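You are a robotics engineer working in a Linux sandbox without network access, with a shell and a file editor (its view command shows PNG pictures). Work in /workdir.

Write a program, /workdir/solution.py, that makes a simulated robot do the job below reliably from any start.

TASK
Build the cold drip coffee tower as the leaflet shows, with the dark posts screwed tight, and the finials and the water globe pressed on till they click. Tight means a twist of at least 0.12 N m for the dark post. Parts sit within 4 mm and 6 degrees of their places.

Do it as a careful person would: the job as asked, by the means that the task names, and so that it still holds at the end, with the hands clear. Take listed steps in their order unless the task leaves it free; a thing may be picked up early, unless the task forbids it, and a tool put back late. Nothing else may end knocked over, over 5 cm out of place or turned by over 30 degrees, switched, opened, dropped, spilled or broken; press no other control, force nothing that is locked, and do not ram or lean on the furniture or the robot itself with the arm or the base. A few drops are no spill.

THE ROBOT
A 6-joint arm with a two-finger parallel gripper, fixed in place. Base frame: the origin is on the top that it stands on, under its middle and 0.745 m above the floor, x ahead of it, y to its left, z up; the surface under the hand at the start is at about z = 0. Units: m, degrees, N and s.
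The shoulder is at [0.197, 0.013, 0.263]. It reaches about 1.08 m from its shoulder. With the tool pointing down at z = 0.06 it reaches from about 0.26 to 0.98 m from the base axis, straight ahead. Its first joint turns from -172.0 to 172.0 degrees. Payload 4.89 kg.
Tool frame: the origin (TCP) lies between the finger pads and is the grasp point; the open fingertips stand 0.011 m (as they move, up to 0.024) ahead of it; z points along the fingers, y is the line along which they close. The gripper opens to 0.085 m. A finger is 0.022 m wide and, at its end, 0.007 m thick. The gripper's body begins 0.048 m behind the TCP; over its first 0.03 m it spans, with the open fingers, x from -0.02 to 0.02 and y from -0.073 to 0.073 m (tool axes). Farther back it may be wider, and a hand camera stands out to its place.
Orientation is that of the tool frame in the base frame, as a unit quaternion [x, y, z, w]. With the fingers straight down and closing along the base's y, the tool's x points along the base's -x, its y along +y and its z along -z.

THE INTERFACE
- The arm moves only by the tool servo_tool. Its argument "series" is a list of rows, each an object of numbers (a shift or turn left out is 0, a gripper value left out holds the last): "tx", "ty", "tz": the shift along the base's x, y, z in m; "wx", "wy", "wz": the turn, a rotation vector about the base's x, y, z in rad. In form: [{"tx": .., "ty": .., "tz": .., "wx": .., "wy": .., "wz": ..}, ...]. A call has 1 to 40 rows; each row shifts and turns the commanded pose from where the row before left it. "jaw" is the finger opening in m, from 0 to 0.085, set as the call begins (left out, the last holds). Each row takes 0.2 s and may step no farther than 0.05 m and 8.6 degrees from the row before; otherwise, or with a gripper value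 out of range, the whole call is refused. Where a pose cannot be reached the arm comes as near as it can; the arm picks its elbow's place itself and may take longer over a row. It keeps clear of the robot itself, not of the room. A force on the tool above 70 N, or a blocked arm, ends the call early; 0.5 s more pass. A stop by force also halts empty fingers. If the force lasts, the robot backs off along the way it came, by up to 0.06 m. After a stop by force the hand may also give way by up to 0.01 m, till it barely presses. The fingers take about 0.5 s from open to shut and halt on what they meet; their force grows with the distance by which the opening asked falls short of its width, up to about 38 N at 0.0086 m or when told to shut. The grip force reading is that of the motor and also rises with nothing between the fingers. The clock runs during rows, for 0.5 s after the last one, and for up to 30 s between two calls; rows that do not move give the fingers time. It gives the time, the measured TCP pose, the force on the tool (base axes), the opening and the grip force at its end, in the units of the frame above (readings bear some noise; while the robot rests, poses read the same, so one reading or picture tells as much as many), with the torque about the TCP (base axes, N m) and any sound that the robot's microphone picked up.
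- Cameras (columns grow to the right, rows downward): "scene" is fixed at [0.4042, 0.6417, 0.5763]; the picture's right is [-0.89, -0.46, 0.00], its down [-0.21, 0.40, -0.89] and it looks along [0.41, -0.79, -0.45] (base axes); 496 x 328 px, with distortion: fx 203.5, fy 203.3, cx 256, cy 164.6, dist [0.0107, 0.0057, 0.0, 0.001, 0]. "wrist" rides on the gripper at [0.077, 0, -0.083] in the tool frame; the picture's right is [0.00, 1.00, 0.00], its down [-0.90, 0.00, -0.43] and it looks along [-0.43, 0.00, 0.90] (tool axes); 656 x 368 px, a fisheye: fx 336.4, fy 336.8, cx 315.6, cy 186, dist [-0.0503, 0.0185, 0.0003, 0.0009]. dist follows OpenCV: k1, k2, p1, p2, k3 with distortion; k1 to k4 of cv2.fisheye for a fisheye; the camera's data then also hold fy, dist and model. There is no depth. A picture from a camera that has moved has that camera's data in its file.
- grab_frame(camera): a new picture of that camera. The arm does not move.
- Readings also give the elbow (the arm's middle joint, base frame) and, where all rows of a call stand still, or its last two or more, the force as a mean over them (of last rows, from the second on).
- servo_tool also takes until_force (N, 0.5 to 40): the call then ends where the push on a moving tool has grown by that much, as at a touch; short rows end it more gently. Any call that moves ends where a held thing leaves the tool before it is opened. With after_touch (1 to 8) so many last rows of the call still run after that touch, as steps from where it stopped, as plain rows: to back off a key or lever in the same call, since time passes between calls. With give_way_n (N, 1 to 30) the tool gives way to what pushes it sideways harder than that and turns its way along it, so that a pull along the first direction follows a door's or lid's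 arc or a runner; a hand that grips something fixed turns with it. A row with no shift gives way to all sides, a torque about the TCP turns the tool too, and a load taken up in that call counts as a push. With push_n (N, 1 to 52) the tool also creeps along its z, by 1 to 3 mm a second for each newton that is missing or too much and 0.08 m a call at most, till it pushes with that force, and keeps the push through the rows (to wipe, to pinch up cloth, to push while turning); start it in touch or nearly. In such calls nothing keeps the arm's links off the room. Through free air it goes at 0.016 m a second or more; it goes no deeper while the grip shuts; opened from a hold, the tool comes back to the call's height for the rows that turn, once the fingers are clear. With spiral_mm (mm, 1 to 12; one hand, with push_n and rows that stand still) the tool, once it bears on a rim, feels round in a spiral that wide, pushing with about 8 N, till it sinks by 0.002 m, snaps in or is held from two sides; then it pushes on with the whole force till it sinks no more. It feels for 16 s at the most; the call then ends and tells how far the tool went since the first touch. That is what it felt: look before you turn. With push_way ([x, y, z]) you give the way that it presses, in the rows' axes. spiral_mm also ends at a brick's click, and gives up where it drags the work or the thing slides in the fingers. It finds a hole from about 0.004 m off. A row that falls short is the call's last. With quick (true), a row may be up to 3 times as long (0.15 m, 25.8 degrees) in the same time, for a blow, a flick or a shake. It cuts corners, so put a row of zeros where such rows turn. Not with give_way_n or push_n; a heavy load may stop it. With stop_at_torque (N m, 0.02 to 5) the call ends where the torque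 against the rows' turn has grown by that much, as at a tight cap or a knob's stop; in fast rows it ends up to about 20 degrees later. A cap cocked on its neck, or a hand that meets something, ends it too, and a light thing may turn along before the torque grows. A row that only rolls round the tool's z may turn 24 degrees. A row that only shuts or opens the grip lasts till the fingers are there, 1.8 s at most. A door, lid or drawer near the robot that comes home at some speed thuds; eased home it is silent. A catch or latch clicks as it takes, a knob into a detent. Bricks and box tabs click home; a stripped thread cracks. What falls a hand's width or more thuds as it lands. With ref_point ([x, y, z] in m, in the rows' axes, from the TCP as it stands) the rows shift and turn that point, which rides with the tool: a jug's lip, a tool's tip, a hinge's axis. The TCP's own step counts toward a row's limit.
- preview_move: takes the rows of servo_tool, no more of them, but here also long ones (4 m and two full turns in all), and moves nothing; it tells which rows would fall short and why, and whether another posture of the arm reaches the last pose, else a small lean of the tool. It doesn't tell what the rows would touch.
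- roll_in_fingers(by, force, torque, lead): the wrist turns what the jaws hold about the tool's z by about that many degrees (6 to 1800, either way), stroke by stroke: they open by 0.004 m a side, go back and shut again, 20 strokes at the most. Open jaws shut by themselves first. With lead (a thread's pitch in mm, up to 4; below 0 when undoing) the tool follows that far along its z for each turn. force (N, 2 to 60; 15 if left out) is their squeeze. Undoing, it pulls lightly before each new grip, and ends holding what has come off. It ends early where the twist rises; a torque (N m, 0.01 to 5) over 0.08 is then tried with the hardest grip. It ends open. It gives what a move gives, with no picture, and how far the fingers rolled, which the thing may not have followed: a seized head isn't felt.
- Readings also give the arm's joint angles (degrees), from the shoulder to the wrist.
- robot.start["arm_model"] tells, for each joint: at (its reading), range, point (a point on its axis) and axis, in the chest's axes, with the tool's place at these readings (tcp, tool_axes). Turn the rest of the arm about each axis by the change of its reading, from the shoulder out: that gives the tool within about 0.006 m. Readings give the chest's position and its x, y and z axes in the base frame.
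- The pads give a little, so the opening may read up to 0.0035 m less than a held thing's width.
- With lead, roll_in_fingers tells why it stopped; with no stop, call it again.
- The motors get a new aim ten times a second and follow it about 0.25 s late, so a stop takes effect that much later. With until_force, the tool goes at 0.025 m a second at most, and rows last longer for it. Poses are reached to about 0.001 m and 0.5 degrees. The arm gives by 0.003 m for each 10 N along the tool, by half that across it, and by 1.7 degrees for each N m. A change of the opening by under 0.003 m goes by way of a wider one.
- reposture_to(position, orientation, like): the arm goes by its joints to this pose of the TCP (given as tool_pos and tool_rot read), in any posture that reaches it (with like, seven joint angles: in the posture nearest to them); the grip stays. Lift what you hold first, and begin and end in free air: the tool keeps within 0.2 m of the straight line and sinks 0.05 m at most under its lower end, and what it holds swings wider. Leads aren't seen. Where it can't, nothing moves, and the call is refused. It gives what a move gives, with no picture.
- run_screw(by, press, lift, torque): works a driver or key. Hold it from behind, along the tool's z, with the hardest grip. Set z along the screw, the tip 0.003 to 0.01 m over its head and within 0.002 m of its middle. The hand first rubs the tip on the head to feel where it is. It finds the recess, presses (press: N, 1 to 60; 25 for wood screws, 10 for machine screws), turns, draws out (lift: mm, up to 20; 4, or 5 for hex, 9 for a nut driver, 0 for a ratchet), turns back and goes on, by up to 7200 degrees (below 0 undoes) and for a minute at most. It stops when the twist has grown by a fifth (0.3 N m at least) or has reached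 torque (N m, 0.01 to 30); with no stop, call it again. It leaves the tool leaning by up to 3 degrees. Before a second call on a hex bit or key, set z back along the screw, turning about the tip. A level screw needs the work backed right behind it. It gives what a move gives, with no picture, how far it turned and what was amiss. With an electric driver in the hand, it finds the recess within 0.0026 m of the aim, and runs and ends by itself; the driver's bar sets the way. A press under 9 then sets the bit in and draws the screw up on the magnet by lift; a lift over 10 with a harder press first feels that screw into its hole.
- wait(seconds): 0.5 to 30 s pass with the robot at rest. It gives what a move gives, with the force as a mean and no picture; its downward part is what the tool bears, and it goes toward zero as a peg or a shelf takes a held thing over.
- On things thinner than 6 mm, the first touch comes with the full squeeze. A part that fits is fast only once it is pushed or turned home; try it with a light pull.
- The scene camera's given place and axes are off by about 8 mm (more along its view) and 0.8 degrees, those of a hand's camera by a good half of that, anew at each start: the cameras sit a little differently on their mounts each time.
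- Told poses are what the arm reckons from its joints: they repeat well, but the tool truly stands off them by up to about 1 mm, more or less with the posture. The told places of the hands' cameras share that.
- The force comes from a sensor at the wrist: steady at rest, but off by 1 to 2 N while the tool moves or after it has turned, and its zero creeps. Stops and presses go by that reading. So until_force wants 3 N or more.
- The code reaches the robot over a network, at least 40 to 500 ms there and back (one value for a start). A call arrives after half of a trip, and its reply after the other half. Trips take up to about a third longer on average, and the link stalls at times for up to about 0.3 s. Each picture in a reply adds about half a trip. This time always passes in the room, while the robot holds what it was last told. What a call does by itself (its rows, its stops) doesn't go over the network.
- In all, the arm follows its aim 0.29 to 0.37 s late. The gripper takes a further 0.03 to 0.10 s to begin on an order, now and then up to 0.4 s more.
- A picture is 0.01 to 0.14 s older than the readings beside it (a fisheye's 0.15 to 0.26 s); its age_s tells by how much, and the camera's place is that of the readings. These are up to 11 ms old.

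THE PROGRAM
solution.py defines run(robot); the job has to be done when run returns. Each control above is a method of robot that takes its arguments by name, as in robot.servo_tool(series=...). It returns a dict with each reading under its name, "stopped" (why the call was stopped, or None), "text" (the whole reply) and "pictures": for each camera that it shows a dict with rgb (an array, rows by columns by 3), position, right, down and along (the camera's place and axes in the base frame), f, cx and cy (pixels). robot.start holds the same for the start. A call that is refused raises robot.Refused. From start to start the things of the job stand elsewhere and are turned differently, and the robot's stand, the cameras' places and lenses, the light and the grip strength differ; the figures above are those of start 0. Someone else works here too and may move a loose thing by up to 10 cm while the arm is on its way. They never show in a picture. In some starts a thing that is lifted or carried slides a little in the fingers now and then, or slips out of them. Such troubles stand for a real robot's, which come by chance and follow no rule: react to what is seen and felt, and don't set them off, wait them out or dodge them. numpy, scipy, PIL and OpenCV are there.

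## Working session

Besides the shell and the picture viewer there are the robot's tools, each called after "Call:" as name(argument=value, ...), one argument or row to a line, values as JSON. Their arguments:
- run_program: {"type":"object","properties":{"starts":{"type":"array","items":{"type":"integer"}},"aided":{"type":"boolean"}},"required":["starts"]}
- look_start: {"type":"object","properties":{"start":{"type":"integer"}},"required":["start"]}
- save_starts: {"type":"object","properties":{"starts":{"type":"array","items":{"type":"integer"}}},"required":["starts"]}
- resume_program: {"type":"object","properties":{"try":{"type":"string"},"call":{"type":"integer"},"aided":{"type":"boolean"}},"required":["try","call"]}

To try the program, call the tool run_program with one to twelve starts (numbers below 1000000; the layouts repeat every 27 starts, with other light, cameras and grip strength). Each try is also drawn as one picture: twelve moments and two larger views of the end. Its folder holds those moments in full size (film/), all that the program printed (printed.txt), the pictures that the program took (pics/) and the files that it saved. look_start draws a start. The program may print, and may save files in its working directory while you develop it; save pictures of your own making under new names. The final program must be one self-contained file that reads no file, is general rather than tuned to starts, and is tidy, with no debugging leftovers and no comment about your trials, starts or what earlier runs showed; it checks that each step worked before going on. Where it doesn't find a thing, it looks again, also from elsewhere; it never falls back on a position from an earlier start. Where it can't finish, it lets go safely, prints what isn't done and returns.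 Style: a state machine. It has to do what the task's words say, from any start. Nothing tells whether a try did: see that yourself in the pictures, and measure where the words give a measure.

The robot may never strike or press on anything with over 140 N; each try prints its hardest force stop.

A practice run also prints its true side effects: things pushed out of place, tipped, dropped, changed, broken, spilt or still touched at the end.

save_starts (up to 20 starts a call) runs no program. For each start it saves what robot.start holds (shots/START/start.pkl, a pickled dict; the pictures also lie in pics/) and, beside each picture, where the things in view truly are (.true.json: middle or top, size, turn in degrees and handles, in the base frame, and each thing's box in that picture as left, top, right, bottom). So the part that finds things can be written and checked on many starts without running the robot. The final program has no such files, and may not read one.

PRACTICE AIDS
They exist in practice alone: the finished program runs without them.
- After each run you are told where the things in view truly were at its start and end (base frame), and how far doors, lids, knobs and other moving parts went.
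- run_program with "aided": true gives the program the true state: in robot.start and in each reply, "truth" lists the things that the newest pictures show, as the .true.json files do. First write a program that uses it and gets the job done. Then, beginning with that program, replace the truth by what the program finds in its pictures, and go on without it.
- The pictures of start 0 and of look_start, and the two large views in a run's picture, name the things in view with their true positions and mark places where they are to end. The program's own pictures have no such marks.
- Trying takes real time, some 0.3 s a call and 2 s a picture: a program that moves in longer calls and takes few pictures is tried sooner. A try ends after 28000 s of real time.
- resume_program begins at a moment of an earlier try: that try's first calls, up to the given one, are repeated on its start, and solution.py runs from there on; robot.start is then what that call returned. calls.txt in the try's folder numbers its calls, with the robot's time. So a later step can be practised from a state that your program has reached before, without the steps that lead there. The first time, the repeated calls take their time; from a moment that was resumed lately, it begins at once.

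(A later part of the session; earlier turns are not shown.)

```bash
cd /workdir; cat src/d_planning.py
```

```text
# ---------------------------------------------------------------- keeping clear

SHOULDER = np.array([0.06, 0.0, 0.263])
UPPER_ARM, FOREARM = 0.425, 0.392
PEDESTAL = Thing('pedestal', standing(SHOULDER * [1, 1, 0]))


def attitude(yaw, tilt=0.0):
    """The tool's axes with the fingers down, then tilted forward along the yaw."""
    return turn('ZY', [yaw, -tilt]) @ np.diag([-1.0, 1.0, -1.0])


def posture(places, axes):
    """For tool poses: the centres of balls along the arm, the last joint's angle, and which are in reach."""
    wrist3 = places - 0.242 * axes[:, :, 2]
    radius = np.hypot(*(wrist3 - SHOULDER)[:, :2].T)
    swing = heading(wrist3 - SHOULDER) - np.degrees(np.arcsin(np.minimum(0.134 / radius, 1)))
    left = polar(swing + 90)
    onward = unit(np.cross(axes[:, :, 2], left))
    span = wrist3 - 0.1 * onward - 0.134 * left - SHOULDER
    length = np.linalg.norm(span, axis=1, keepdims=True)
    along = (UPPER_ARM ** 2 - FOREARM ** 2 + length ** 2) / (2 * length)
    elbow = along * unit(span) + np.sqrt(np.maximum(UPPER_ARM ** 2 - along ** 2, 0)) * np.cross(unit(span), left)
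    balls = [share * elbow + 0.138 * left for share in np.linspace(0.5, 1, 5)]
    balls += [elbow + side * left for side in (0.027, 0.08)]
    balls += [elbow + share * (span - elbow) + 0.007 * left for share in np.linspace(0.1, 1, 9)]
    balls += [span + side * left for side in (-0.013, 0.05, 0.09, 0.134)]
    balls += [span + 0.134 * left + share * onward for share in (0.05, 0.11)]
    roll = np.degrees(np.arctan2((axes[:, :, 1] * onward).sum(1), -(axes[:, :, 0] * onward).sum(1)))
    in_reach = ((length[:, 0] < 0.807) & (length[:, 0] > 0.17) & (np.abs(roll) < 168)
                & ((span * polar(swing)).sum(1) > 0.13) & (np.abs((axes[:, :, 2] * left).sum(1)) < 0.9))
    return SHOULDER + np.stack(balls, 1), roll, in_reach


ARM_RADII = np.r_[[0.07] * 7, [0.055] * 15]


def hand_balls(width):
    """Balls (x, y, z, radius) round the fingers' ends, and round the rest of the hand and its camera."""
    pad, tip = width / 2 / MM, fingertip_advance(width) / MM
    ends = [(x, pad + 3.5, tip - back, 6.5) for x in (-7, 0, 7) for back in (4, 12, 20)]
    ends += [(x, pad + 8, tip - 28, 11) for x in (-5, 5)]
    rest = [(x, y, z, radius) for x in (-7, 7) for y, z, radius in
            ((pad + 16, tip - 48, 19), (pad / 2 + 32, tip / 2 - 67, 21), (48, -87, 25))]
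    middle = [(0, 0, -72, 27), (0, 0, -110, 49), (0, 0, -155, 49), (0, 0, -200, 52), (0, 0, -260, 55),
              (85, 0, -100, 45)]
    mirror = [1, -1, 1, 1]
    return np.vstack([ends, np.multiply(ends, mirror)]) * MM, np.vstack([rest, np.multiply(rest, mirror), middle]) * MM


def thing_balls(thing):
    """Balls that together cover a thing."""
    across = np.arange(-6, 7) * 0.014
    levels = np.linspace(0.004, thing.shape.height - 0.004, 1 + int(thing.shape.height / 0.014))
    points = thing.pose(list(itertools.product(across, across, levels)))
    depths = -thing.distance(points)
    points = points[(depths > -0.002) & (depths < 0.016)]
    return np.c_[points, np.full(len(points), 0.012)]


class Body:
    """The robot, with an opening and perhaps a load (in the tool's axes), among things."""
    FAR = 0.04
    CRUISE = 0.09

    def __init__(self, things, width, load=None):
        self.things = things
        ends, rest = hand_balls(width)
        self.balls = np.vstack([ends, rest, *([thing_balls(load)] if load else [])])
        self.ends, self.hand = len(ends), len(ends) + len(rest)

    def clearance(self, poses, touching=None, floor=0.0):
        """The room round the robot at each pose, below zero where it can't be there.

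        With a list of things that are being worked at, the load isn't counted, nor are the
        fingers' ends against these things and the table.
        """
        places, axes = np.array([pose.p for pose in poses]), np.array([pose.R for pose in poses])
        links, _, in_reach = posture(places, axes)
        balls = self.balls if touching is None else self.balls[:self.hand]
        centres = np.concatenate([places[:, None] + balls[:, :3] @ axes.transpose(0, 2, 1), links], 1)
        radii = np.broadcast_to(np.r_[balls[:, 3], ARM_RADII], centres.shape[:2])
        gaps = centres[..., 2] - radii
        gaps[:, :len(balls)] -= floor
        if touching is not None:
            gaps[:, :self.ends] = self.FAR
        for thing in [PEDESTAL, *self.things]:
            near = np.linalg.norm(centres - thing.middle, axis=2) < thing.extent + radii + self.FAR
            near[:, :self.ends] &= thing not in (touching or ())
            near[:, len(balls):] &= thing is not PEDESTAL
            if near.any():
                gaps[near] = np.minimum(gaps[near], thing.distance(centres[near]) - radii[near])
        return np.where(in_reach, np.minimum(gaps.min(1), self.FAR), -1.0)

    def column(self, foot):
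        """Poses straight above this one, as far up as the robot can go."""
        poses = [foot.shifted(rise * UP) for rise in (0, 0.02, 0.04, 0.06, 0.09, 0.12, 0.15, 0.19, 0.24, 0.3)]
        room = self.clearance(poses, ())
        blocked = np.flatnonzero(room[1:] < max(min(room[0], 0), -0.5) - 0.003)
        return poses[:blocked[0] + 1] if len(blocked) else poses

    def route(self, start, goal, lowest):
        """Poses to go through: up from the start, across, and down to the goal; None if there is no way.

        It goes across above the lowest height, and where it can high enough to clear any loose part.
        """
        ups, downs = self.column(start), self.column(goal)
        poses = ups + downs + stations(start, goal)
        places = np.array([pose.p for pose in poses])
        turns = np.array([Rotation.from_matrix(pose.R).as_quat() for pose in poses])
        lengths = (np.linalg.norm(places[:, None] - places, axis=2) + 0.04
                   + 0.1 * np.arccos(np.minimum(np.abs(turns @ turns.T), 1)))
        upright = np.zeros(lengths.shape, bool)
        upright[0, :len(ups)] = upright[len(ups):len(ups) + len(downs), len(ups)] = True
        for floor, margin in ((max(lowest, self.CRUISE), 0.02), (lowest, 0.02), (lowest, 0.008), (lowest, 0.0)):
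            room = self.clearance(poses, floor=floor)
            links = np.where(np.outer(room >= margin, room >= margin) | upright, lengths, 0)
            sure = upright.copy()
            for _ in range(400):
                before = dijkstra(links, indices=0, return_predecessors=True)[1]
                path = [len(ups)]
                while path[0] > 0:
                    path.insert(0, before[path[0]])
                if path[0] < 0:
                    break
                doubtful = [leg for leg in zip(path, path[1:]) if not sure[leg]]
                if not doubtful:
                    return [poses[index] for index in path[1:]]
                a, b = max(doubtful, key=lambda leg: lengths[leg])
                if self.clearance(between(poses[a], poses[b], 0.015, 6), floor=floor).min() >= margin:
                    sure[a, b] = sure[b, a] = True
                else:
                    links[a, b] = links[b, a] = 0
        return None


def between(start, goal, step, degrees):
    """Poses at even steps from after the start up to the goal."""
    twist = start.twist_to(goal)
    count = int(max(np.linalg.norm(twist[:3]) / step, np.degrees(np.linalg.norm(twist[3:])) / degrees)) + 1
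    return [start.twisted(twist * (index + 1) / count, start.p) for index in range(count)]


def stations(start, goal, count=90):
    """Poses strewn about the way from start to goal, turned the way round that the wrist allows."""
    ends = np.array([start.p, goal.p])
    axes = np.array([start.R, goal.R])
    yaws = heading(axes[:, :, 1]) - 90
    tilts = np.degrees(np.arctan2(-axes[:, 2, 0], -axes[:, 2, 2]))
    wound = heading(ends - SHOULDER) - posture(ends, axes)[1]
    yaws = wound + wrap(yaws - wound)
    chance = np.random.default_rng(0)
    poses = []
    for share in np.linspace(0, 1, count):
        weights = np.array([1 - share, share])
        place = weights @ ends + chance.normal(0, 0.06, 3) * [1, 1, 0] + chance.uniform(0, 0.28) * UP
        poses.append(Pose(place, attitude(weights @ yaws, weights @ tilts)))
    return poses


# ---------------------------------------------------------------- the parts and their places

@dataclass
class Part:
    """How a kind of part is gripped and where it sits (mm)."""
    width: float        # between the fingers
    low: float          # the fingertips stay so far above its foot
    band: float         # the height of the middle of what they grip
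    seat: float         # the height of its foot in the tower
    entry: float        # how deep it goes onto or into its mate
    mate: str
    joint: str = 'rests'
    outer: bool = False


PARTS = {
    'dark post': Part(22, 64, 83, 28, 7, 'studs', 'screws', outer=True),
    'carafe': Part(44, 59.5, 68, 24, 5, 'base'),
    'ring plate': Part(68, 1.8, 6, 117, 26, 'dark post'),
    'glass': Part(51, 47, 60, 119, 8, 'ring plate'),
    'filter': Part(10, 37, 42, 131, 58, 'glass'),
    'dish': Part(54, 7, 12, 182.5, 6.5, 'glass'),
    'pale post': Part(18.5, 76, 94, 127, 16, 'dark post', outer=True),
    'valve plate': Part(68, 1.8, 6, 231, 20, 'pale post'),
    'finial': Part(17.5, 2, 8, 241, 10, 'pale post', 'clicks', outer=True),
    'valve': Part(28, 30, 34.5, 212, 29, 'valve plate'),
    'globe': Part(52, 65, 72, 251, 13, 'valve plate', 'clicks'),
    'lid': Part(17.5, 18.5, 24, 323.5, 6.5, 'globe'),
}

# The leaflet's steps: a kind of part, and its pose on the base.
STEPS = [(kind, standing(polar(corner, POST_CIRCLE * part.outer) * MM + part.seat * MM * UP))
         for kind, part in PARTS.items() for corner in CORNERS[:3 if part.outer else 1]]


@dataclass
class Grasp:
    hand: Pose          # the tool in the part's axes
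    width: float
    cost: float = 0.0
    skew: float = 0.0   # the closing fingers turn the part by so many degrees

    @property
    def opening(self):
        return self.width + (0.022 if self.width < 0.06 else 0.011) + abs(self.skew) * 0.7 * MM


def grasps(kind, to_mount):
    """The ways to hold an upright part, the best first; to mount it fewer will do than to shift it."""
    part = PARTS[kind]

    def grasp(spot, yaw, tilt, width, cost, skew=0):
        axes = attitude(yaw + skew, tilt)
        tip = (part.low + 11 * abs(np.sin(np.radians(tilt)))) * MM
        band = max(part.band * MM, tip + 0.002)
        ahead = (band - tip) / np.cos(np.radians(tilt)) - fingertip_advance(width * MM)
        place = np.array([spot * MM, 0, band]) + ahead * axes[:, 2]
        return Grasp(Pose(place, axes), width * MM, cost + abs(tilt) / 16 + 0.05 * (tilt < 0) + abs(skew) / 10, skew)

    if 'plate' in kind:
        found = [grasp(9, 0, 0, part.width, 0), grasp(9, 180, 0, part.width, 0.3)]
        if not to_mount:
            found += [grasp(spot, yaw, tilt, 26, 0.5 + spot / 100) for spot in (44, 54, 62)
                      for yaw in (0, 180) for tilt in range(-42, 43, 6)]
            found += [grasp(58, yaw, tilt, 26, 1, skew) for skew in (-24, -12, 12, 24)
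                      for yaw in (0, 180) for tilt in (-36, -30, -24, 24, 30, 36)]
    else:
        most = 0 if to_mount and part.joint == 'screws' else 16 if kind == 'valve' and to_mount else 24
        found = [grasp(0, 0, tilt, part.width, 0) for tilt in range(-most, most + 1, 8)]
    return sorted(found, key=lambda grasp: grasp.cost)


@dataclass
class Stand:
    """A pose of the tool at a part, and how good it is."""
    tool: Pose
    merit: float


def best_stand(part, grasp, body, rise, touching=()):
    """The best turn of a grasp round a part, with room to come and go from that far above; or None."""
    turns = np.arange(0, 360, part.shape.symmetry or 10)
    tools = [part.pose @ standing((0, 0, 0), angle) @ grasp.hand for angle in turns]
    room = body.clearance(tools + [tool.shifted(rise * UP) for tool in tools], touching).reshape(2, -1).min(0)
    roll = posture(np.array([tool.p for tool in tools]), np.array([tool.R for tool in tools]))[1]
    merits = np.where(room >= 0, 80 * np.minimum(room, 0.007) + 15 * np.minimum(room, 0.03) - 0.4 * np.abs(roll) / 180, -np.inf)
    return Stand(tools[merits.argmax()], merits.max()) if room.max() >= 0 else None


def hover_height(kind):
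    """How far above its grasp the open hand is clear of a part, and sees it well."""
    return max(SHAPES[kind].height - PARTS[kind].low * MM + 0.022, 0.05)


@dataclass
class Transfer:
    """A part, how to grip it, and the spot where it is to be put down (None: in the tower)."""
    thing: Thing
    grasp: Grasp
    merit: float
    spot: Pose = None


class World:
    """What is known of the table: the base and the steps done on it, loose parts, and other things."""
    LOOK_GAP = 0.022
    ABSENT = 0.25

    def __init__(self):
        self.leaflet = None
        self.base = None
        self.done = 0
        self.loose = []
        self.others = []
        self.ground = None
        self.clutter = None

    def seat(self, step):
        kind, pose = STEPS[step]
        return Thing(kind, self.base.pose @ pose)

    def tower(self, steps=None):
        if self.base is None:
            return []
        built = [self.seat(step) for step in range(self.done if steps is None else steps)]
        built = [thing.at(thing.pose.shifted(-THREAD_DEPTH * UP)) if thing.kind == 'dark post' else thing
                 for thing in built]
        return [self.base, Thing('studs', self.base.pose), *built]

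    def things(self, but=None):
        return [thing for thing in self.tower() + self.loose + self.others if thing is not but]

    def things_at(self, step, but):
        """The things that will be about when that step is due."""
        later = {kind for kind, _ in STEPS[step:]}
        return (self.tower(step) + self.others
                + [thing for thing in self.loose if thing.kind in later and thing is not but])

    def follow_tower(self, views, spread=2):
        """Corrects the base's pose by the tower's solid parts; returns whether they showed there."""
        tower = self.tower()
        found = fit([thing for thing in tower if not thing.shape.clear], views,
                    freedoms(x=spread, y=spread, rz=spread), tower + self.loose, self.base.pose.p)
        if found.score > 0.35:
            self.base.pose = found.motion @ self.base.pose
        return found.score > 0.35

    def find_seat(self, view, held):
        """The pose of the seat that is due, by the parts it lies on; None if the tower isn't there."""
        self.loose.append(held)
        shown = self.follow_tower([view])
        self.loose.remove(held)
        seat, things = self.seat(self.done), self.tower() + [held]
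        mates = [thing for thing in things if thing.kind == PARTS[seat.kind].mate]
        mates = [mate for mate in mates if mate.distance(seat.pose.p) < 0.003] or mates
        twists = freedoms(x=0.7, y=0.7, **({'rz': 0.7} if len(mates) > 1 or mates[0].shape.symmetry else {}))
        return fit(mates, [view], twists, things, seat.pose.p).motion @ seat.pose if shown else None

    def find_tower(self, chart):
        """Looks for the tower all over the table, at every turn; returns whether it showed."""
        base = max(chart.candidates('base', 1, []), key=lambda thing: thing.score, default=None)
        if base is None or base.score < 0.55:
            return False
        trials = []
        for yaw in range(0, 360 if self.done else 120, 8):
            self.base = base.at(standing(base.pose.p, yaw))
            tower = self.tower()
            marks = [thing for thing in tower if thing.kind in ('studs', 'dark post', 'pale post', 'finial')]
            found = fit(marks, chart.views, freedoms(x=0.5, y=0.5, rz=2), tower, base.pose.p)
            trials.append((found.score, found.motion @ self.base.pose))
        score, self.base.pose = max(trials, key=lambda trial: trial[0])
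        return score > 0.3

    def gone(self, view, held=()):
        """The loose parts that should show well in a view but don't."""
        things = self.things() + list(held)
        near = [thing for thing in self.loose if np.linalg.norm(thing.middle - view.camera.p) < 0.45]
        fits = [(thing, locate(thing, [view], things, 2)) for thing in near]
        return [thing for thing, found in fits if found.score < self.ABSENT
                and found.points > 0.6 * len(thing.shape.contour(thing.pose.local(view.camera.p))[0])]

    def top_shows(self, views):
        """Whether the part that was mounted last is seen in its seat."""
        tower = self.tower()
        solid = [thing for thing in tower if not thing.shape.clear]
        found = fit(tower[-1:], views, freedoms(x=1, y=1, z=1), solid)
        return found.score > self.ABSENT

    def update(self, views, load):
        """Finds the tower, the parts still needed and whatever else is about; returns the kinds not found."""
        chart = Chart(views)
        if not self.follow_tower(views, 3) and not self.find_tower(chart):
            return ['base']
        if self.done and not load and not self.top_shows(views):
            self.done -= 1
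        known, before = self.tower() + [self.leaflet], self.things()
        wanted = [kind for kind, _ in STEPS[self.done:]] + ['rack', 'block']
        if load:
            wanted.remove(load.kind)
        found = []
        for thing in self.loose + self.others:
            if thing.kind in wanted:
                again = locate(thing, views, before, 2)
                if again.score > self.ABSENT + 0.08 or not again.points:
                    found.append(thing.at(again.motion @ thing.pose))
                    wanted.remove(thing.kind)
        large = [kind for kind in wanted if SHAPES[kind].symmetry or kind == 'block']
        for kinds in (large, [kind for kind in wanted if kind not in large]):
            for thing in chart.choose(kinds, known + found):
                found.append(thing)
                wanted.remove(thing.kind)
        self.ground, self.clutter = chart.ground(known + found)
        self.loose = [thing for thing in found if thing.kind in PARTS]
        self.others = [self.leaflet, self.clutter] + [thing for thing in found if thing.kind not in PARTS]
        return wanted

    def pick_stand(self, thing, grasp, things):
        return best_stand(thing, grasp, Body(things, grasp.opening), hover_height(thing.kind))

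    def seat_stand(self, step, grasp, things):
        seat = self.seat(step)
        part = PARTS[seat.kind]
        mates = [thing for thing in things if thing.distance(thing_balls(seat)[:, :3]).min() < 0.006]
        rise = max(part.entry * MM + self.LOOK_GAP, hover_height(seat.kind))
        return best_stand(seat, grasp, Body(things, grasp.width + 0.012), rise, mates)

    def mounting(self, thing, step, things):
        """The best way to take a part from where it is to its seat, or None."""
        best = None
        for grasp in grasps(thing.kind, True):
            if best and best.merit > 2 - grasp.cost:
                break
            pick = self.pick_stand(thing, grasp, things)
            place = pick and self.seat_stand(step, grasp, things)
            if place and (best is None or pick.merit + place.merit - grasp.cost > best.merit):
                best = Transfer(thing, grasp, pick.merit + place.merit - grasp.cost)
        return best

    def free_spots(self, thing):
        """Poses on the table where a part would have room, the handiest first."""
        cells = np.array(list(itertools.product(np.arange(0.24, 0.9, 0.015), np.arange(-0.5, 0.45, 0.015), [0])))
        cells = cells[(np.abs(np.linalg.norm(cells - PEDESTAL.pose.p, axis=1) - 0.6) < 0.26)
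                      & (Chart.at(self.ground, cells) > 0.025)]
        hull, spots = thing.shape.hull, []
        for yaw in np.arange(0, thing.shape.symmetry or 1, 20):
            points = cells[:, None] + np.c_[hull[:, :2], np.full(len(hull), 0.008)] @ turn('z', yaw).T
            room = np.min([other.distance(points) for other in self.things(thing)], axis=0)
            room = (np.minimum(room, Chart.at(self.ground, points) + 0.01) - hull[:, 2]).min(1)
            way = np.linalg.norm(cells - thing.pose.p, axis=1) + np.linalg.norm(cells - self.base.pose.p, axis=1)
            spots += [(length - 12 * min(gap, 0.05), standing(cell, yaw))
                      for length, gap, cell in zip(way, room, cells) if gap > 0.025]
        chosen = []
        for _, pose in sorted(spots, key=lambda spot: spot[0]):
            if all(np.linalg.norm(pose.p - other.p) > 0.04 or abs(pose.yaw - other.yaw) > 25 for other in chosen):
                chosen.append(pose)
                yield pose

    def shifting(self, thing, step):
        """A way to move a part now to a spot from which it can be mounted in its turn, or None."""
        now, then = self.things(thing), self.things_at(step, thing)
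        picks = [(self.pick_stand(thing, grasp, now), grasp) for grasp in grasps(thing.kind, False)]
        picks = sorted([(pick.merit - grasp.cost, grasp) for pick, grasp in picks if pick], key=lambda entry: -entry[0])
        best = None
        for spot in itertools.islice(self.free_spots(thing), 50 if picks else 0):
            later = self.mounting(thing.at(spot), step, then)
            for merit, grasp in picks[:4] if later else ():
                put = self.pick_stand(thing.at(spot), grasp, now)
                if put and (best is None or merit + put.merit + later.merit > best.merit + 0.15):
                    best = Transfer(thing, grasp, merit + put.merit + later.merit, spot)
        return best

    def parking(self, held, grasp):
        """A spot where a held part can be put down, if possible one to mount it from; or None."""
        things = self.things()
        spots = [spot for spot in itertools.islice(self.free_spots(held), 30)
                 if self.pick_stand(held.at(spot), grasp, things)]
        handy = (spot for spot in spots if self.mounting(held.at(spot), self.done, things))
        return next(itertools.chain(handy, spots), None)

    def next_transfer(self):
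        """First fetches parts that couldn't be mounted from where they are; else does the step that is due."""
        last_steps = {kind: step for step, (kind, _) in enumerate(STEPS) if step >= self.done}
        due = STEPS[self.done][0]
        for thing in self.loose:
            step = last_steps[thing.kind]
            then = [other for other in self.things_at(step, thing) if other.kind != thing.kind or other not in self.loose]
            if thing.kind != due and not self.mounting(thing, step, then):
                shift = self.shifting(thing, step)
                if shift:
                    return shift
        ready = [thing for thing in self.loose if thing.kind == due]
        ways = [self.mounting(thing, self.done, self.things(thing)) for thing in ready]
        if any(ways):
            return max(filter(None, ways), key=lambda way: way.merit - np.linalg.norm(way.thing.pose.p))
        return next(filter(None, (self.shifting(thing, self.done) for thing in ready)), None)
```

```bash
cd /workdir; cat src/e_arm.py src/f_job.py
```

```text
# ---------------------------------------------------------------- moving the arm

class Setback(Exception):
    """Something went wrong that calls for a fresh look at the table."""


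class Arm:
    """The robot's controls, with its last readings and the pose that it is commanded to."""

    def __init__(self, robot):
        self.robot = robot
        self.mount = Pose()
        self.sounds = []
        self.note(robot.start)
        self.aim = self.pose

    def note(self, reply):
        """Takes in a reply's readings; returns why the call stopped early, if it did."""
        self.pose = Pose(reply['tool_pos'], Rotation.from_quat(reply['tool_rot']).as_matrix())
        self.width = reply['width']
        self.sounds += re.findall(r'\w+', str(reply.get('heard') or ''))
        return reply['stopped']

    def rest(self):
        self.note(self.robot.wait(seconds=0.5))

    def move(self, goal, step, **options):
        """Goes straight to the goal in rows of at most that step; returns why it stopped early, if it did."""
        count = len(between(self.aim, goal, step, 7))
        row = dict(zip(('tx', 'ty', 'tz', 'wx', 'wy', 'wz'), map(float, self.aim.twist_to(goal) / count)))
        for sent in range(0, count, 39):
            rows = [row] * min(39, count - sent) + [{'tx': 0.0}] * (count - sent <= 39)
            stopped = self.note(self.robot.servo_tool(series=rows, **options))
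            if stopped:
                self.rest()
                self.aim = self.pose
                return stopped
        miss = goal.twist_to(self.pose)
        self.aim = goal.twisted(0.3 * miss, goal.p)
        if np.linalg.norm(miss[:3]) > 0.006 and not options:
            self.aim = self.pose
            return 'it fell short'
        return None

    def go(self, goal, step=0.04):
        """A move through free air."""
        stopped = self.move(goal, step)
        if stopped:
            raise Setback(f'a move was stopped: {stopped}')

    def settle(self, goal):
        """A move through free air, corrected till the tool is right over the goal."""
        for _ in range(3):
            self.go(goal, 0.015)
            if np.linalg.norm((self.pose.p - goal.p)[:2]) < 0.5 * MM:
                return
            self.aim = self.pose

    def feel(self, goal, force, step=0.002):
        """Moves till the goal or a touch of that force; returns how far above the goal it ended."""
        self.move(goal, step, until_force=force)
        return self.pose.p[2] - goal.p[2]

    def set_jaw(self, opening):
        self.note(self.robot.servo_tool(series=[{'tx': 0.0}] * 3, jaw=float(min(opening, 0.085))))

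    def screw(self, degrees, torque):
        """Rolls the held thing; returns whether the torque was reached, and how far the fingers rolled."""
        reply = self.robot.roll_in_fingers(by=degrees, force=30, torque=torque, lead=float(np.sign(degrees)))
        stopped = self.note(reply)
        self.aim = self.pose
        return 'torque asked' in str(stopped), abs(reply.get('fingers rolled', 0))

    def look(self):
        self.rest()
        return View(self.robot.grab_frame(camera='wrist')['pictures']['wrist'], self.width, self.mount)


# ---------------------------------------------------------------- the job

class State(Enum):
    SURVEY = auto()
    CALIBRATE = auto()
    CHART = auto()
    CHOOSE = auto()
    APPROACH = auto()
    GRASP = auto()
    CARRY = auto()
    PARK = auto()
    SET_DOWN = auto()
    AIM = auto()
    INSERT = auto()
    SCREW = auto()
    RELEASE = auto()
    CHECK = auto()
    RECOVER = auto()
    LEAVE = auto()
    DONE = auto()


def survey_poses(attempt):
    """Poses along the table, which runs aslant in front of the robot; each attempt has others."""
    across, height, yaw, tilt = [(0.39, 0.37, -135, -10), (0.3, 0.37, -45, -15), (0.5, 0.33, -100, -10)][attempt % 3]
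    return [Pose(polar(-45, along) + polar(45, across) + height * UP, attitude(yaw, tilt))
            for along in (0.14, 0.29, 0.44, 0.59, 0.74)]


def calibration_poses(base):
    return [Pose(base.pose.p - polar(yaw, back) + height * UP, attitude(yaw, tilt)) for yaw, tilt, height, back in
            ((-160, 0, 0.2, 0), (-115, 22, 0.2, 0.06), (-70, 0, 0.17, -0.01), (10, 0, 0.29, 0.02), (70, 0, 0.19, 0))]


class TowerJob:
    """The state machine: each state is a method that returns the next state."""
    MOST_SETBACKS = 25
    MOST_LOOKS = 5
    TIGHT = 0.2
    # The sideways offsets at which a part is tried on its seat, with a fresh aim before each round.
    ROUNDS = [[np.zeros(3), *polar(np.arange(first, 360, step), radius * MM)]
              for radius, first, step in ((1.0, 30, 60), (1.7, 0, 40), (2.6, 15, 30))]

    def __init__(self, robot):
        self.robot = robot
        self.arm = Arm(robot)
        self.world = World()
        self.lowest = 0.3
        self.views = []
        self.looks_in_vain = 0
        self.setbacks = 0
        self.transfer = None
        self.stand = None
        self.load = None
        self.round = 0
        self.may_doubt = True

    def run(self):
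        state = State.SURVEY
        while state is not State.DONE:
            try:
                state = getattr(self, state.name.lower())()
            except (Setback, self.robot.Refused) as trouble:
                print(f'{state.name}: {trouble}')
                self.setbacks += 1
                state = State.DONE if state is State.LEAVE else State.RECOVER
        if self.world.done < len(STEPS):
            print('Not done:', ', '.join(kind for kind, _ in STEPS[self.world.done:]))
        else:
            print('The tower is built.')

    # ---- helpers

    @property
    def part(self):
        return PARTS[self.transfer.thing.kind]

    @property
    def hopeless(self):
        return self.setbacks > self.MOST_SETBACKS or self.looks_in_vain > self.MOST_LOOKS

    @property
    def grip(self):
        return Grasp(self.load.pose.inverse(), self.transfer.grasp.width)

    def held(self, tool):
        return self.load.at(tool @ self.load.pose)

    def body(self):
        return Body(self.world.things(), self.arm.width, self.load)

    def travel(self, goal):
        route = self.body().route(self.arm.aim, goal, self.lowest)
        if route is None:
            raise Setback('there is no clear way')
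        for pose in route:
            self.arm.go(pose, 0.03 if self.load else 0.04)
            self.check_grip()

    def rise(self):
        self.arm.go(self.body().column(self.arm.aim)[:5][-1])

    def check_grip(self):
        if self.load and self.arm.width < self.transfer.grasp.width - 0.005:
            kind, self.load = self.load.kind, None
            raise Setback(f'the {kind} is not in the fingers')

    def check_table(self, view):
        """Calls for a survey, once for each step, where a loose part has left its place."""
        gone = self.world.gone(view, [self.held(view.tool)] if self.load else []) if self.may_doubt else []
        if gone:
            self.may_doubt = False
            raise Setback(f'the {gone[0].kind} is no longer where it was')

    def sight(self, thing, view):
        """Corrects a loose part's pose by a view from close by, and returns that correction."""
        near, far = (locate(thing, [view], self.world.things(), spread) for spread in (2.5, 8))
        found = far if far.score > near.score + 0.15 else near
        if found.score < World.ABSENT + 0.05:
            self.world.loose.remove(thing)
            raise Setback(f'the {thing.kind} is not seen in its place')
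        thing.pose = found.motion @ thing.pose
        return found.motion

    def look_from(self, poses):
        """A view from each pose, or from above it where things are in the way."""
        views = []
        for pose in poses:
            column = [pose.shifted(rise * UP) for rise in (0, 0.03, 0.06, 0.1)]
            clear = np.flatnonzero(self.body().clearance(column, floor=self.lowest) > 0.015)
            if len(clear):
                self.travel(column[clear[0]])
                views.append(self.arm.look())
                if self.load:
                    views[-1].mask(thing_balls(self.held(views[-1].tool))[:, :3])
        return views

    def not_found(self, what):
        self.looks_in_vain += 1
        print(f'Not found: {what}')
        return State.RECOVER

    # ---- states

    def survey(self):
        """Takes pictures all along the table."""
        if not self.load and self.arm.width < 0.08:
            self.arm.set_jaw(0.085)
        self.views = self.look_from(survey_poses(self.looks_in_vain))
        return State.CHART if self.world.leaflet else State.CALIBRATE

    def calibrate(self):
        """Measures the camera's mount, and the base with its studs, from close by."""
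        chart = Chart(self.views)
        leaflet = chart.leaflet()
        base = max(chart.candidates('base', 1, []), key=lambda thing: thing.score, default=None)
        if leaflet is None or base is None or base.score < 0.5:
            return self.not_found('the base and the leaflet')
        self.world.others, self.lowest = [leaflet], 0.13
        close = self.look_from(calibration_poses(base))
        self.arm.mount = measure_mount(self.views + close, base)
        for view in self.views + close:
            view.correct(self.arm.mount)
        if not self.world.find_tower(Chart(self.views + close)):
            return self.not_found('the studs of the base')
        self.world.leaflet = Chart(self.views).leaflet() or leaflet
        return State.CHART

    def chart(self):
        """Finds everything in the survey's pictures; what is missing is looked for from elsewhere."""
        missing = self.world.update(self.views, self.load)
        if 'base' in missing or missing and self.looks_in_vain < 2:
            return self.not_found(', '.join(missing))
        self.lowest = 0.0
        return State.CARRY if self.load else State.CHOOSE

    def choose(self):
        """Settles which part is moved next, and how."""
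        if self.world.done == len(STEPS) or self.hopeless:
            return State.LEAVE
        if self.looks_in_vain > 2:
            self.world.clutter.height = 0.035
        self.transfer = self.world.next_transfer()
        if self.transfer is None:
            return self.not_found(f'the {STEPS[self.world.done][0]}, or a way to grip it')
        self.looks_in_vain = self.round = 0
        return State.APPROACH

    def approach(self):
        """Brings the open hand above the part, and measures its place from there."""
        thing, grasp = self.transfer.thing, self.transfer.grasp
        self.stand = self.world.pick_stand(thing, grasp, self.world.things(thing)).tool
        self.arm.set_jaw(grasp.opening)
        self.travel(self.stand.shifted(hover_height(thing.kind) * UP))
        view = self.arm.look()
        motion = self.sight(thing, view)
        self.check_table(view)
        if np.linalg.norm(motion(self.stand.p) - self.stand.p) > 0.008:
            return State.CHOOSE
        self.stand = motion @ self.stand
        return State.GRASP

    def grasp(self):
        """Closes the fingers on the part, and measures how it sits in them."""
        thing, grasp = self.transfer.thing, self.transfer.grasp
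        self.arm.go(self.stand.shifted((hover_height(thing.kind) - 0.012) * UP))
        if self.arm.feel(self.stand, 6, 0.005) > 0.002:
            raise Setback(f'the fingers met something on their way to the {thing.kind}')
        self.arm.set_jaw(0)
        view = self.arm.look()
        pivot = view.tool((0, 0, fingertip_advance(grasp.width)))
        spread = 2 if grasp.skew else 1
        twists = freedoms(x=spread, y=spread, **({'rz': spread} if thing.shape.symmetry or thing.lying else {}))
        guesses = [thing.at(thing.pose.twisted(np.r_[0, 0, 0, 0, 0, np.radians(angle)], pivot))
                   for angle in np.linspace(0, grasp.skew, 1 + abs(grasp.skew) // 6)]
        found, guess = max(((fit([guess], [view], twists, self.world.things(thing), pivot), guess)
                            for guess in guesses), key=lambda trial: trial[0].score)
        if abs(self.arm.width - grasp.width) > 0.004 or found.score < World.ABSENT:
            self.arm.set_jaw(grasp.opening)
            raise Setback(f'the fingers did not close on the {thing.kind} as they should')
        self.load = thing.at(view.tool.inverse() @ found.motion @ guess.pose)
        self.world.loose.remove(thing)
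        self.arm.sounds.clear()
        return State.CARRY

    def carry(self):
        """Takes the part to a little above its seat, or above its spot on the table."""
        things = self.world.things()
        if self.transfer.spot:
            stand, gap = self.world.pick_stand(self.load.at(self.transfer.spot), self.grip, things), 0
        else:
            stand, gap = self.world.seat_stand(self.world.done, self.grip, things), self.part.entry * MM
        if stand is None:
            print(f'There is no room to put the {self.load.kind} where it was to go')
            self.setbacks += 1
            return State.RECOVER if self.hopeless else State.PARK
        self.stand = stand.tool
        self.travel(self.stand.shifted((gap + World.LOOK_GAP) * UP))
        return State.SET_DOWN if self.transfer.spot else State.AIM

    def park(self):
        """Finds a spot on the table for the held part, to grip it anew from there."""
        spot = self.world.parking(self.held(self.arm.pose), self.grip)
        if spot is None:
            raise Setback(f'there is no room for the {self.load.kind} on the table')
        self.transfer.spot = spot
        return State.CARRY

    def set_down(self):
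        """Lowers the part, upright, till it bears on the table."""
        view = self.arm.look()
        self.check_table(view)
        spot = self.stand @ self.load.pose
        self.load = follow_load(self.load, view, self.round > 0)
        self.stand = spot @ self.load.pose.inverse()
        self.arm.go(self.stand.shifted(World.LOOK_GAP * UP))
        if self.arm.feel(self.stand.shifted(-0.005 * UP), 4) > 0.02:
            raise Setback(f'something is in the way of the {self.load.kind}')
        self.check_grip()
        return State.RELEASE

    def aim(self):
        """Measures both the part and its seat in one picture."""
        view = self.arm.look()
        self.check_grip()
        self.load = follow_load(self.load, view, self.round > 0)
        seat = self.world.find_seat(view, self.held(view.tool))
        if seat is None:
            raise Setback('the tower is not where it was')
        yaw, symmetry = self.held(view.tool).pose.yaw, self.load.shape.symmetry
        spare = wrap(yaw - seat.yaw, symmetry) if symmetry else 0
        self.stand = standing(seat.p, yaw - spare) @ self.load.pose.inverse()
        return State.INSERT

    def insert(self):
        """Tries the part gently on its seat and round it, till it goes down all the way or clicks."""
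        entry, clicks = self.part.entry * MM, self.part.joint == 'clicks'
        for offset in self.ROUNDS[self.round]:
            home = self.stand.shifted(offset)
            self.arm.settle(home.shifted((entry + 0.003) * UP))
            short = self.arm.feel(home.shifted(-0.005 * UP), 5) - 0.005
            if -0.003 < short < entry - 0.0025 and (short > 0.0015 or clicks):
                short = self.arm.feel(home.shifted(-0.012 * UP), 18 if clicks else 10) - 0.012
            self.check_grip()
            if 'snap' in self.arm.sounds if clicks else abs(short) < 0.003:
                return State.SCREW if self.part.joint == 'screws' else State.RELEASE
            self.arm.go(home.shifted((entry + 0.003) * UP), 0.01)
            if short < 0:
                break
        self.arm.go(self.stand.shifted((entry + World.LOOK_GAP) * UP), 0.01)
        self.round += 1
        if self.round < len(self.ROUNDS):
            return State.AIM
        print(f'The {self.load.kind} does not go in')
        self.setbacks += 3
        return State.PARK

    def screw(self):
        """Turns the post till it is tight; one that jams early is undone and set on anew."""
        load, self.load, turned = self.load, None, 0
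        for _ in range(3):
            tight, rolled = self.arm.screw(1800, self.TIGHT)
            turned += rolled
            if tight and turned > 540:
                return State.RELEASE
            if tight:
                self.arm.screw(-turned - 360, 2 * self.TIGHT)
                break
        self.arm.set_jaw(0)
        self.load = load
        raise Setback('the post does not get tight as it should')

    def release(self):
        """Opens the fingers a little, and draws them off upward."""
        thing = self.transfer.thing
        if self.load:
            thing.pose, self.load = self.held(self.arm.pose).pose, None
            self.arm.set_jaw(self.arm.width + (0.006 if thing.kind == 'filter' else 0.012))
        if self.transfer.spot:
            thing.pose = standing(thing.pose.p * [1, 1, 0], thing.pose.yaw)
            self.world.loose.append(thing)
        else:
            self.world.done += 1
            self.may_doubt = True
        self.arm.go(self.arm.aim.shifted(0.02 * UP), 0.008)
        self.arm.go(self.arm.aim.shifted((hover_height(thing.kind) - 0.02) * UP), 0.02)
        return State.CHECK

    def check(self):
        """Looks whether the part has stayed where it was put."""
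        thing, view = self.transfer.thing, self.arm.look()
        if self.transfer.spot:
            self.sight(thing, view)
        elif not (self.world.follow_tower([view]) and self.world.top_shows([view])):
            raise Setback(f'the {thing.kind} is not seen in its seat')
        self.check_table(view)
        return State.CHOOSE

    def recover(self):
        """Backs off upward, to look afresh or else to give up with an empty hand."""
        if self.setbacks > self.MOST_SETBACKS + 5:
            return State.LEAVE
        self.check_grip()
        self.rise()
        if not self.hopeless:
            return State.SURVEY
        return State.PARK if self.load else State.LEAVE

    def leave(self):
        """Takes the hand clear; what it still holds is first lowered onto whatever is below."""
        if self.load:
            self.arm.feel(self.arm.aim.shifted(-self.held(self.arm.aim).pose.p[2] * UP), 4, 0.005)
            self.arm.set_jaw(self.arm.width + 0.012)
            self.load = None
        self.rise()
        return State.DONE


def run(robot):
    TowerJob(robot).run()
```

```bash
cd /workdir; cat src/x_debug.py; cat build.sh resume.sh vw.py sm.py dev.py
```

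```text
# ================= development only
import pickle, time, traceback
_NAMES={'tower base':'base','coffee carafe':'carafe','wide ring plate':'ring plate','grounds glass':'glass','ceramic filter':'filter','drip dish':'dish','drip valve':'valve','globe lid':'lid','brass finial':'finial','water globe':'globe'}
_D=dict(n=0,state='',calls=0,truth=None,job=None,quiet=False,time=0)
_print=print
def print(*a):
    t=' '.join(map(str,a)); open('log.txt','a').write(t+'\n')
    if not t.startswith((' ','==')): _print(t)
def _r(a,k=1): return '['+' '.join('%.*f'%(k,x) for x in np.ravel(a))+']'
class _Robot:
    def __init__(s,r): s.r=r; s.start=r.start; s.Refused=r.Refused
    def __getattr__(s,name):
        def call(**k):
            rep=getattr(s.r,name)(**k); _D['calls']+=1
            if name=='grab_frame': _D['truth']=rep.get('truth'); _D['pic']=rep['pictures'][k['camera']]
            else:
                _D['time']=rep['time']
                if rep.get('heard') or name=='roll_in_fingers' or (rep['stopped'] and 'force on the tool ch' not in rep['stopped']): print('   !',name,rep.get('heard'),rep['stopped'],rep.get('fingers rolled',''),rep['force'],rep['width'])
                _D['rep']=rep
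            return rep
        return call
_look=Arm.look
def _look2(s):
    v=_look(s); _D['n']+=1; j=_D['job']; v.n=_D['n']
    pic=dict(_D['pic']); pic['rgb']=None
    pickle.dump(dict(pic=pic,width=s.width,mount=(s.mount.p,s.mount.R),truth=_D['truth'],state=_D['state'],done=j.world.done,calls=_D['calls'],
      things=[(t.kind,t.pose.p,t.pose.R) for t in j.world.things() if t.kind!='clutter'],load=j.load and (j.load.kind,j.load.pose.p,j.load.pose.R),
      target=j.transfer and (j.transfer.thing.kind,j.transfer.thing.pose.p,j.transfer.thing.pose.R),png=cv2.imencode('.png',v.rgb)[1]),open('v%03d.pkl'%_D['n'],'wb'))
    return v
Arm.look=_look2
_fit=fit
def fit(things,views,twists,others=(),pivot=None):
    f=_fit(things,views,twists,others,pivot)
    if not _D['quiet'] and (_D['state'] not in ('CHART','CALIBRATE') or things[0].kind=='base' and len(things)>1):
        t=things[-1]; p=t.middle if pivot is None else pivot; ax=turn('z',heading(views[0].tool.R[:,1])-90)
        rv=np.degrees(Rotation.from_matrix(f.motion.R).as_rotvec())
        tr=[x for x in _D['truth'] or [] if _NAMES.get(x['name'],x['name'])==things[0].kind and 'plate' not in things[0].kind]; e=''
        if tr:
            m=f.motion(things[0].middle); d=min((m-x['centre'] for x in tr),key=np.linalg.norm)
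            if np.linalg.norm(d)<.02: e='err'+_r(d*1000)
        print('    fit v%d %s x%d dof%d score %.2f n%d d%s r%s %s'%(views[0].n,things[0].kind,len(things),len(twists),f.score,f.points,_r((f.motion(p)-p)@ax*1000),_r(rv@ax),e))
    return f
_gone=World.gone
def _gone2(s,view,held=()):
    _D['quiet']=True; r=_gone(s,view,held); _D['quiet']=False; return r
World.gone=_gone2
_follow=follow_load
def follow_load(load,view,doubtful):
    _D['quiet']=True; r=_follow(load,view,doubtful); _D['quiet']=False
    a,b=(t.at(view.tool@t.pose) for t in (load,r)); e=''
    tr=[x for x in _D['truth'] or [] if _NAMES.get(x['name'],x['name'])==load.kind]
    if tr:
        x=min(tr,key=lambda x:np.linalg.norm(b.middle-x['centre'])); e='err'+_r((b.middle-x['centre'])*1000)+' size'+_r(x['size'],3)
    d=np.linalg.norm(r.pose.p-load.pose.p)
    print('    %s v%d match %.2f -> %.2f'%('SLID' if d>1e-4 else 'held',view.n,view.match(a),view.match(b)),_r((r.pose.p-load.pose.p)*1000),'lean %.1f'%(a.pose.inverse()@b.pose).lean,e)
    return r
_feel=Arm.feel
def _feel2(s,goal,force,step=0.002):
    e0=s.pose.p-goal.p; r=_feel(s,goal,force,step); print('    feel',force,'from',_r(e0*1000),'to',_r((s.pose.p-goal.p)*1000),'F',_D['rep']['force'],'w',s.width); return r
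Arm.feel=_feel2
def _dump(o):
    if isinstance(o,(list,tuple)): return [_dump(a) for a in o]
    if type(o).__name__ in('Pose','Thing','Leaflet','World','Transfer','Grasp','Stand','Clutter'): return {'#':type(o).__name__,**{k:_dump(v) for k,v in o.__dict__.items()}}
    if isinstance(o,np.ndarray) and o.size>1000: return {'#':'img','png':cv2.imencode('.png',np.uint8(np.clip(o*1000,0,255)))[1]}
    return o
def _undump(o):
    if isinstance(o,list): return [_undump(a) for a in o]
    if isinstance(o,dict) and o.get('#')=='img': return cv2.imdecode(o['png'],0)/1000
    if isinstance(o,dict) and '#' in o:
        c=globals()[o['#']]; r=c.__new__(c); r.__dict__.update({k:_undump(v) for k,v in o.items() if k!='#'}); return r
    return o
_SNAP=None
def _snap(s,name):
    d={k:_dump(v) for k,v in s.__dict__.items() if k not in('robot','arm','views')}
    pickle.dump((name,d,_dump(s.arm.mount),_dump(s.arm.aim),_D['calls'],_D['n']),open('s%04d_%s.pkl'%(_D['calls'],name),'wb'))
def _restore(j):
    import base64,zlib
    name,d,m,a,_D['calls'],_D['n']=pickle.loads(zlib.decompress(base64.b64decode(_SNAP)))
    j.__dict__.update({k:_undump(v) for k,v in d.items()}); j.arm.mount=_undump(m); j.arm.aim=_undump(a)
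    if j.world.clutter: j.world.others[1]=j.world.clutter
    if j.transfer:
        for t in j.world.loose:
            if t.kind==j.transfer.thing.kind and np.allclose(t.pose.p,j.transfer.thing.pose.p): j.transfer.thing=t
    real=TowerJob.survey
    def first(s): TowerJob.survey=real; return State[name]
    TowerJob.survey=first
def _wrap(name):
    f=getattr(TowerJob,name.lower())
    def g(s):
        _D['state']=name; _D['job']=s; t=s.transfer
        if name=='APPROACH': print('== step',s.world.done,t.thing.kind,_r(t.thing.pose.p,3),'tilt %.0f skew %.0f'%(np.degrees(np.arctan2(-t.grasp.hand.R[2,0],-t.grasp.hand.R[2,2])),t.grasp.skew),'spot '+_r(t.spot.p,3) if t.spot else '','call',_D['calls'],'t',_D['time'])
        elif name in('SURVEY','RECOVER','LEAVE','AIM'): print('  ',name,'call',_D['calls'],'t',_D['time'])
        if name in('CHOOSE','AIM','SURVEY','CARRY','RECOVER','INSERT','APPROACH'): _snap(s,name)
        r=f(s)
        if name=='CHART': print('   found',len(s.world.loose),'of',len(STEPS)-s.world.done,[(t.kind,round(float(t.score),2)) for t in s.world.loose+s.world.others[2:] if t.score<.92],'mount',_r(s.arm.mount.p*1000))
        if name=='GRASP': print('    gripped',s.arm.width,_D['rep']['finger_force'],'load',_r(s.load.pose.p*1000))
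        return r
    setattr(TowerJob,name.lower(),g)
for _s in State:
    if _s is not State.DONE: _wrap(_s.name)
def run(robot):
    t=time.time()
    try:
        j=TowerJob(_Robot(robot))
        if _SNAP: _restore(j)
        j.run()
    except Exception: print(traceback.format_exc())
    print('real time %.0f cpu %.0f calls %d'%(time.time()-t,time.process_time(),_D['calls']))
#!/bin/bash
# ./build.sh [final]
cd /workdir
if [ "$1" = final ]; then cat src/[a-w]_*.py > solution.py; else cat src/[a-x]_*.py $1 > solution.py; fi
python -c "import ast;ast.parse(open('solution.py').read())" && wc -l solution.py
#!/bin/bash
# ./resume.sh runs/NNN_startK/s0123_STATE.pkl [extra.py] : builds solution.py that goes on from that snapshot
cd /workdir; ./build.sh $2; python -c "
import sys,base64,zlib
print('_SNAP=%r'%base64.b64encode(zlib.compress(open('$1','rb').read())))" >> solution.py
from dev import *
import os
def rundir(r): return r if os.path.isdir(r) else sorted(glob.glob('runs/%s*'%r))[0]
def lv(run,n):
    d=pickle.load(open('%s/v%03d.pkl'%(rundir(run),n),'rb')); pic=d['pic']; pic['rgb']=cv2.imdecode(d['png'],1)
    v=View(pic,d['width'],Pose(*d['mount'])); v.d=d
    v.things=[Leaflet(Pose(p,R)) if k=='leaflet' else Thing(k,Pose(p,R)) for k,p,R in d['things']]
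    v.load=d['load'] and Thing(d['load'][0],v.tool@Pose(*d['load'][1:]))
    v.target=d['target'] and Thing(d['target'][0],Pose(*d['target'][1:]))
    return v
def overlay(v,things=None,zoom=1.5,mask=False):
    th=[t for t in v.things if t.kind not in('leaflet','clutter')]+([v.load] if v.load else []) if things is None else things
    im=v.rgb[...,::-1].copy()
    if mask: im[v.free==0]=im[v.free==0]//2+np.array([60,0,0],np.uint8)
    im=cv2.resize(im,None,fx=zoom,fy=zoom,interpolation=cv2.INTER_CUBIC)
    for t in th:
        for u in v.project(v.outline(t,[o for o in th if o.kind!='rack'])[0]): cv2.circle(im,tuple(np.round(((u+.5)*zoom-.5)*8).astype(int)),5,(0,255,0),-1,cv2.LINE_AA,3)
    return im
if __name__=='__main__':
    # vw.py run n n n [z=zoom] [c=cols] [raw] [box=x0,y0,x1,y1]
    o=dict(a.split('=') for a in sys.argv[2:] if '=' in a); z=float(o.get('z',1.3)); ims=[]
    for a in sys.argv[2:]:
        if a.isdigit():
            v=lv(sys.argv[1],int(a)); im=overlay(v,[] if 'raw' in sys.argv else None,z,'mask' in sys.argv)
            if 'box' in o: x0,y0,x1,y1=[int(int(x)*z) for x in o['box'].split(',')]; im=im[y0:y1,x0:x1].copy()
            cv2.putText(im,'%s %s'%(a,v.d['state']),(5,15),0,0.5,(0,255,255),1); ims.append(im)
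    mont(ims,int(o.get('c',2)),1,'pics/m1.png')
import sys,glob,re,os
for d in sorted(glob.glob('runs/%s*'%sys.argv[1]),key=lambda d:int(re.findall(r'start(\d+)',d)[0])):
    f=d+'/log.txt' if os.path.exists(d+'/log.txt') else d+'/printed.txt'
    L=open(f).read().split('\n'); print('#####',d); cur='';pecks=0;out=[];low=[]
    def flush():
        global pecks
        if pecks>1: out.append('%s:%d pecks'%(cur,pecks))
        pecks=0
    for l in L:
        if l.startswith('== step'):
            flush(); m=re.match(r'== step (\d+) ([a-z ]+) \[',l); cur=m[1]+' '+m[2]
            if 'spot' in l: out.append('shift '+m[2]+(' skew' if 'skew 0' not in l else ''))
        elif l.startswith('    feel 5'): pecks+=1
        elif 'SLID' in l: out.append('\n  '+cur+' '+l.strip()[:120])
        elif l.startswith('   !'):
            if 'snap' in l and 'force on the tool ch' in l or 'roll_in' in l and ('None None 10' in l or 'torque asked' in l): continue
            out.append('\n  '+cur+' '+l.strip()[:130])
        elif l.startswith('   found'): out.append(l.strip()[:200].replace('np.float32',''))
        elif l and not l.startswith((' ','==')): flush(); out.append('\n  '+cur+' >> '+l[:160])
        elif l.startswith('  File') : out.append('\n'+l)
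        m=re.match(r'    fit v(\d+) ([a-z ]+) x\d+ dof\d score (\S+) n(\d+)',l)
        if m and float(m[3])<.45 and int(m[4])>0 and m[2]!='studs': low.append('v%s %s %s'%(m[1],m[2],m[3]))
    print(' | '.join(out)); 
    if low: print('  low:',', '.join(dict.fromkeys(low)))
import glob,pickle,json,sys,time
src=''.join(open(f).read() for f in sorted(glob.glob('/workdir/src/[a-w]_*.py')))
open('/tmp/sol_dev.py','w').write(src); sys.path.insert(0,'/tmp')
from sol_dev import *
from mont import mont
NAMES={'tower base':'base','coffee carafe':'carafe','wide ring plate':'ring plate','grounds glass':'glass','ceramic filter':'filter','drip dish':'dish','drip valve':'valve','globe lid':'lid','brass finial':'finial','water globe':'globe'}
def true_pose(t):
    k=NAMES.get(t['name'],t['name']); p=np.array([*t['centre'][:2],t['foot_top_z'][0]]); yaw=t['yaw']+90
    if 'plate' in k: p=p-polar(yaw,0.016)
    return k,standing(p,yaw)
def loadv(f,corr=Pose()):
    d=pickle.load(open(f,'rb')); v=View(d.get('pic',d),d['last']['width'] if 'last' in d else 0.085,corr); v.truth=d.get('truth'); return v
SURV=sorted(glob.glob('runs/012_*')+glob.glob('runs/017_*'),key=lambda d:int(d.split('start')[1]))
def survey(d,corr=Pose()): return [loadv(f'{d}/{n}{i}.pkl',corr) for n in('sv','cal') for i in range(5)]
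def truths(views):
    s={}
    for v in views:
        for t in v.truth or []: s[(t['name'],tuple(t['centre']))]=true_pose(t)
    return list(s.values())
def crop(view,items,size=None,zoom=5,others=(),mask=False,centre=None):
    px=[view.project(view.outline(t,list(others))[0]) for t in items]
    a=np.vstack(px) if centre is None else None
    if centre is None:
        if not len(a): return np.zeros((10,10,3),np.uint8)
        centre=(a.max(0)+a.min(0))/2; size=size or int(np.ptp(a,axis=0).max()+16)
    o=np.round(np.array(centre)-size/2).astype(int); zoom=zoom if zoom<50 else zoom/size
    rgb=view.rgb[...,::-1].copy()
    if mask: rgb[view.free==0]=rgb[view.free==0]//2+np.array([60,0,0],np.uint8)
    M=np.array([[zoom,0,-o[0]*zoom],[0,zoom,-o[1]*zoom]],float); im=cv2.warpAffine(rgb,M,(int(size*zoom),)*2,flags=cv2.INTER_CUBIC)
    for q in px:
        for u in q: cv2.circle(im,tuple(np.round((u-o)*zoom*8).astype(int)),8,(0,255,0),-1,cv2.LINE_AA,3)
    return im
def cal(d): return Pose(*pickle.load(open('/workdir/cals.pkl','rb'))[d])
```

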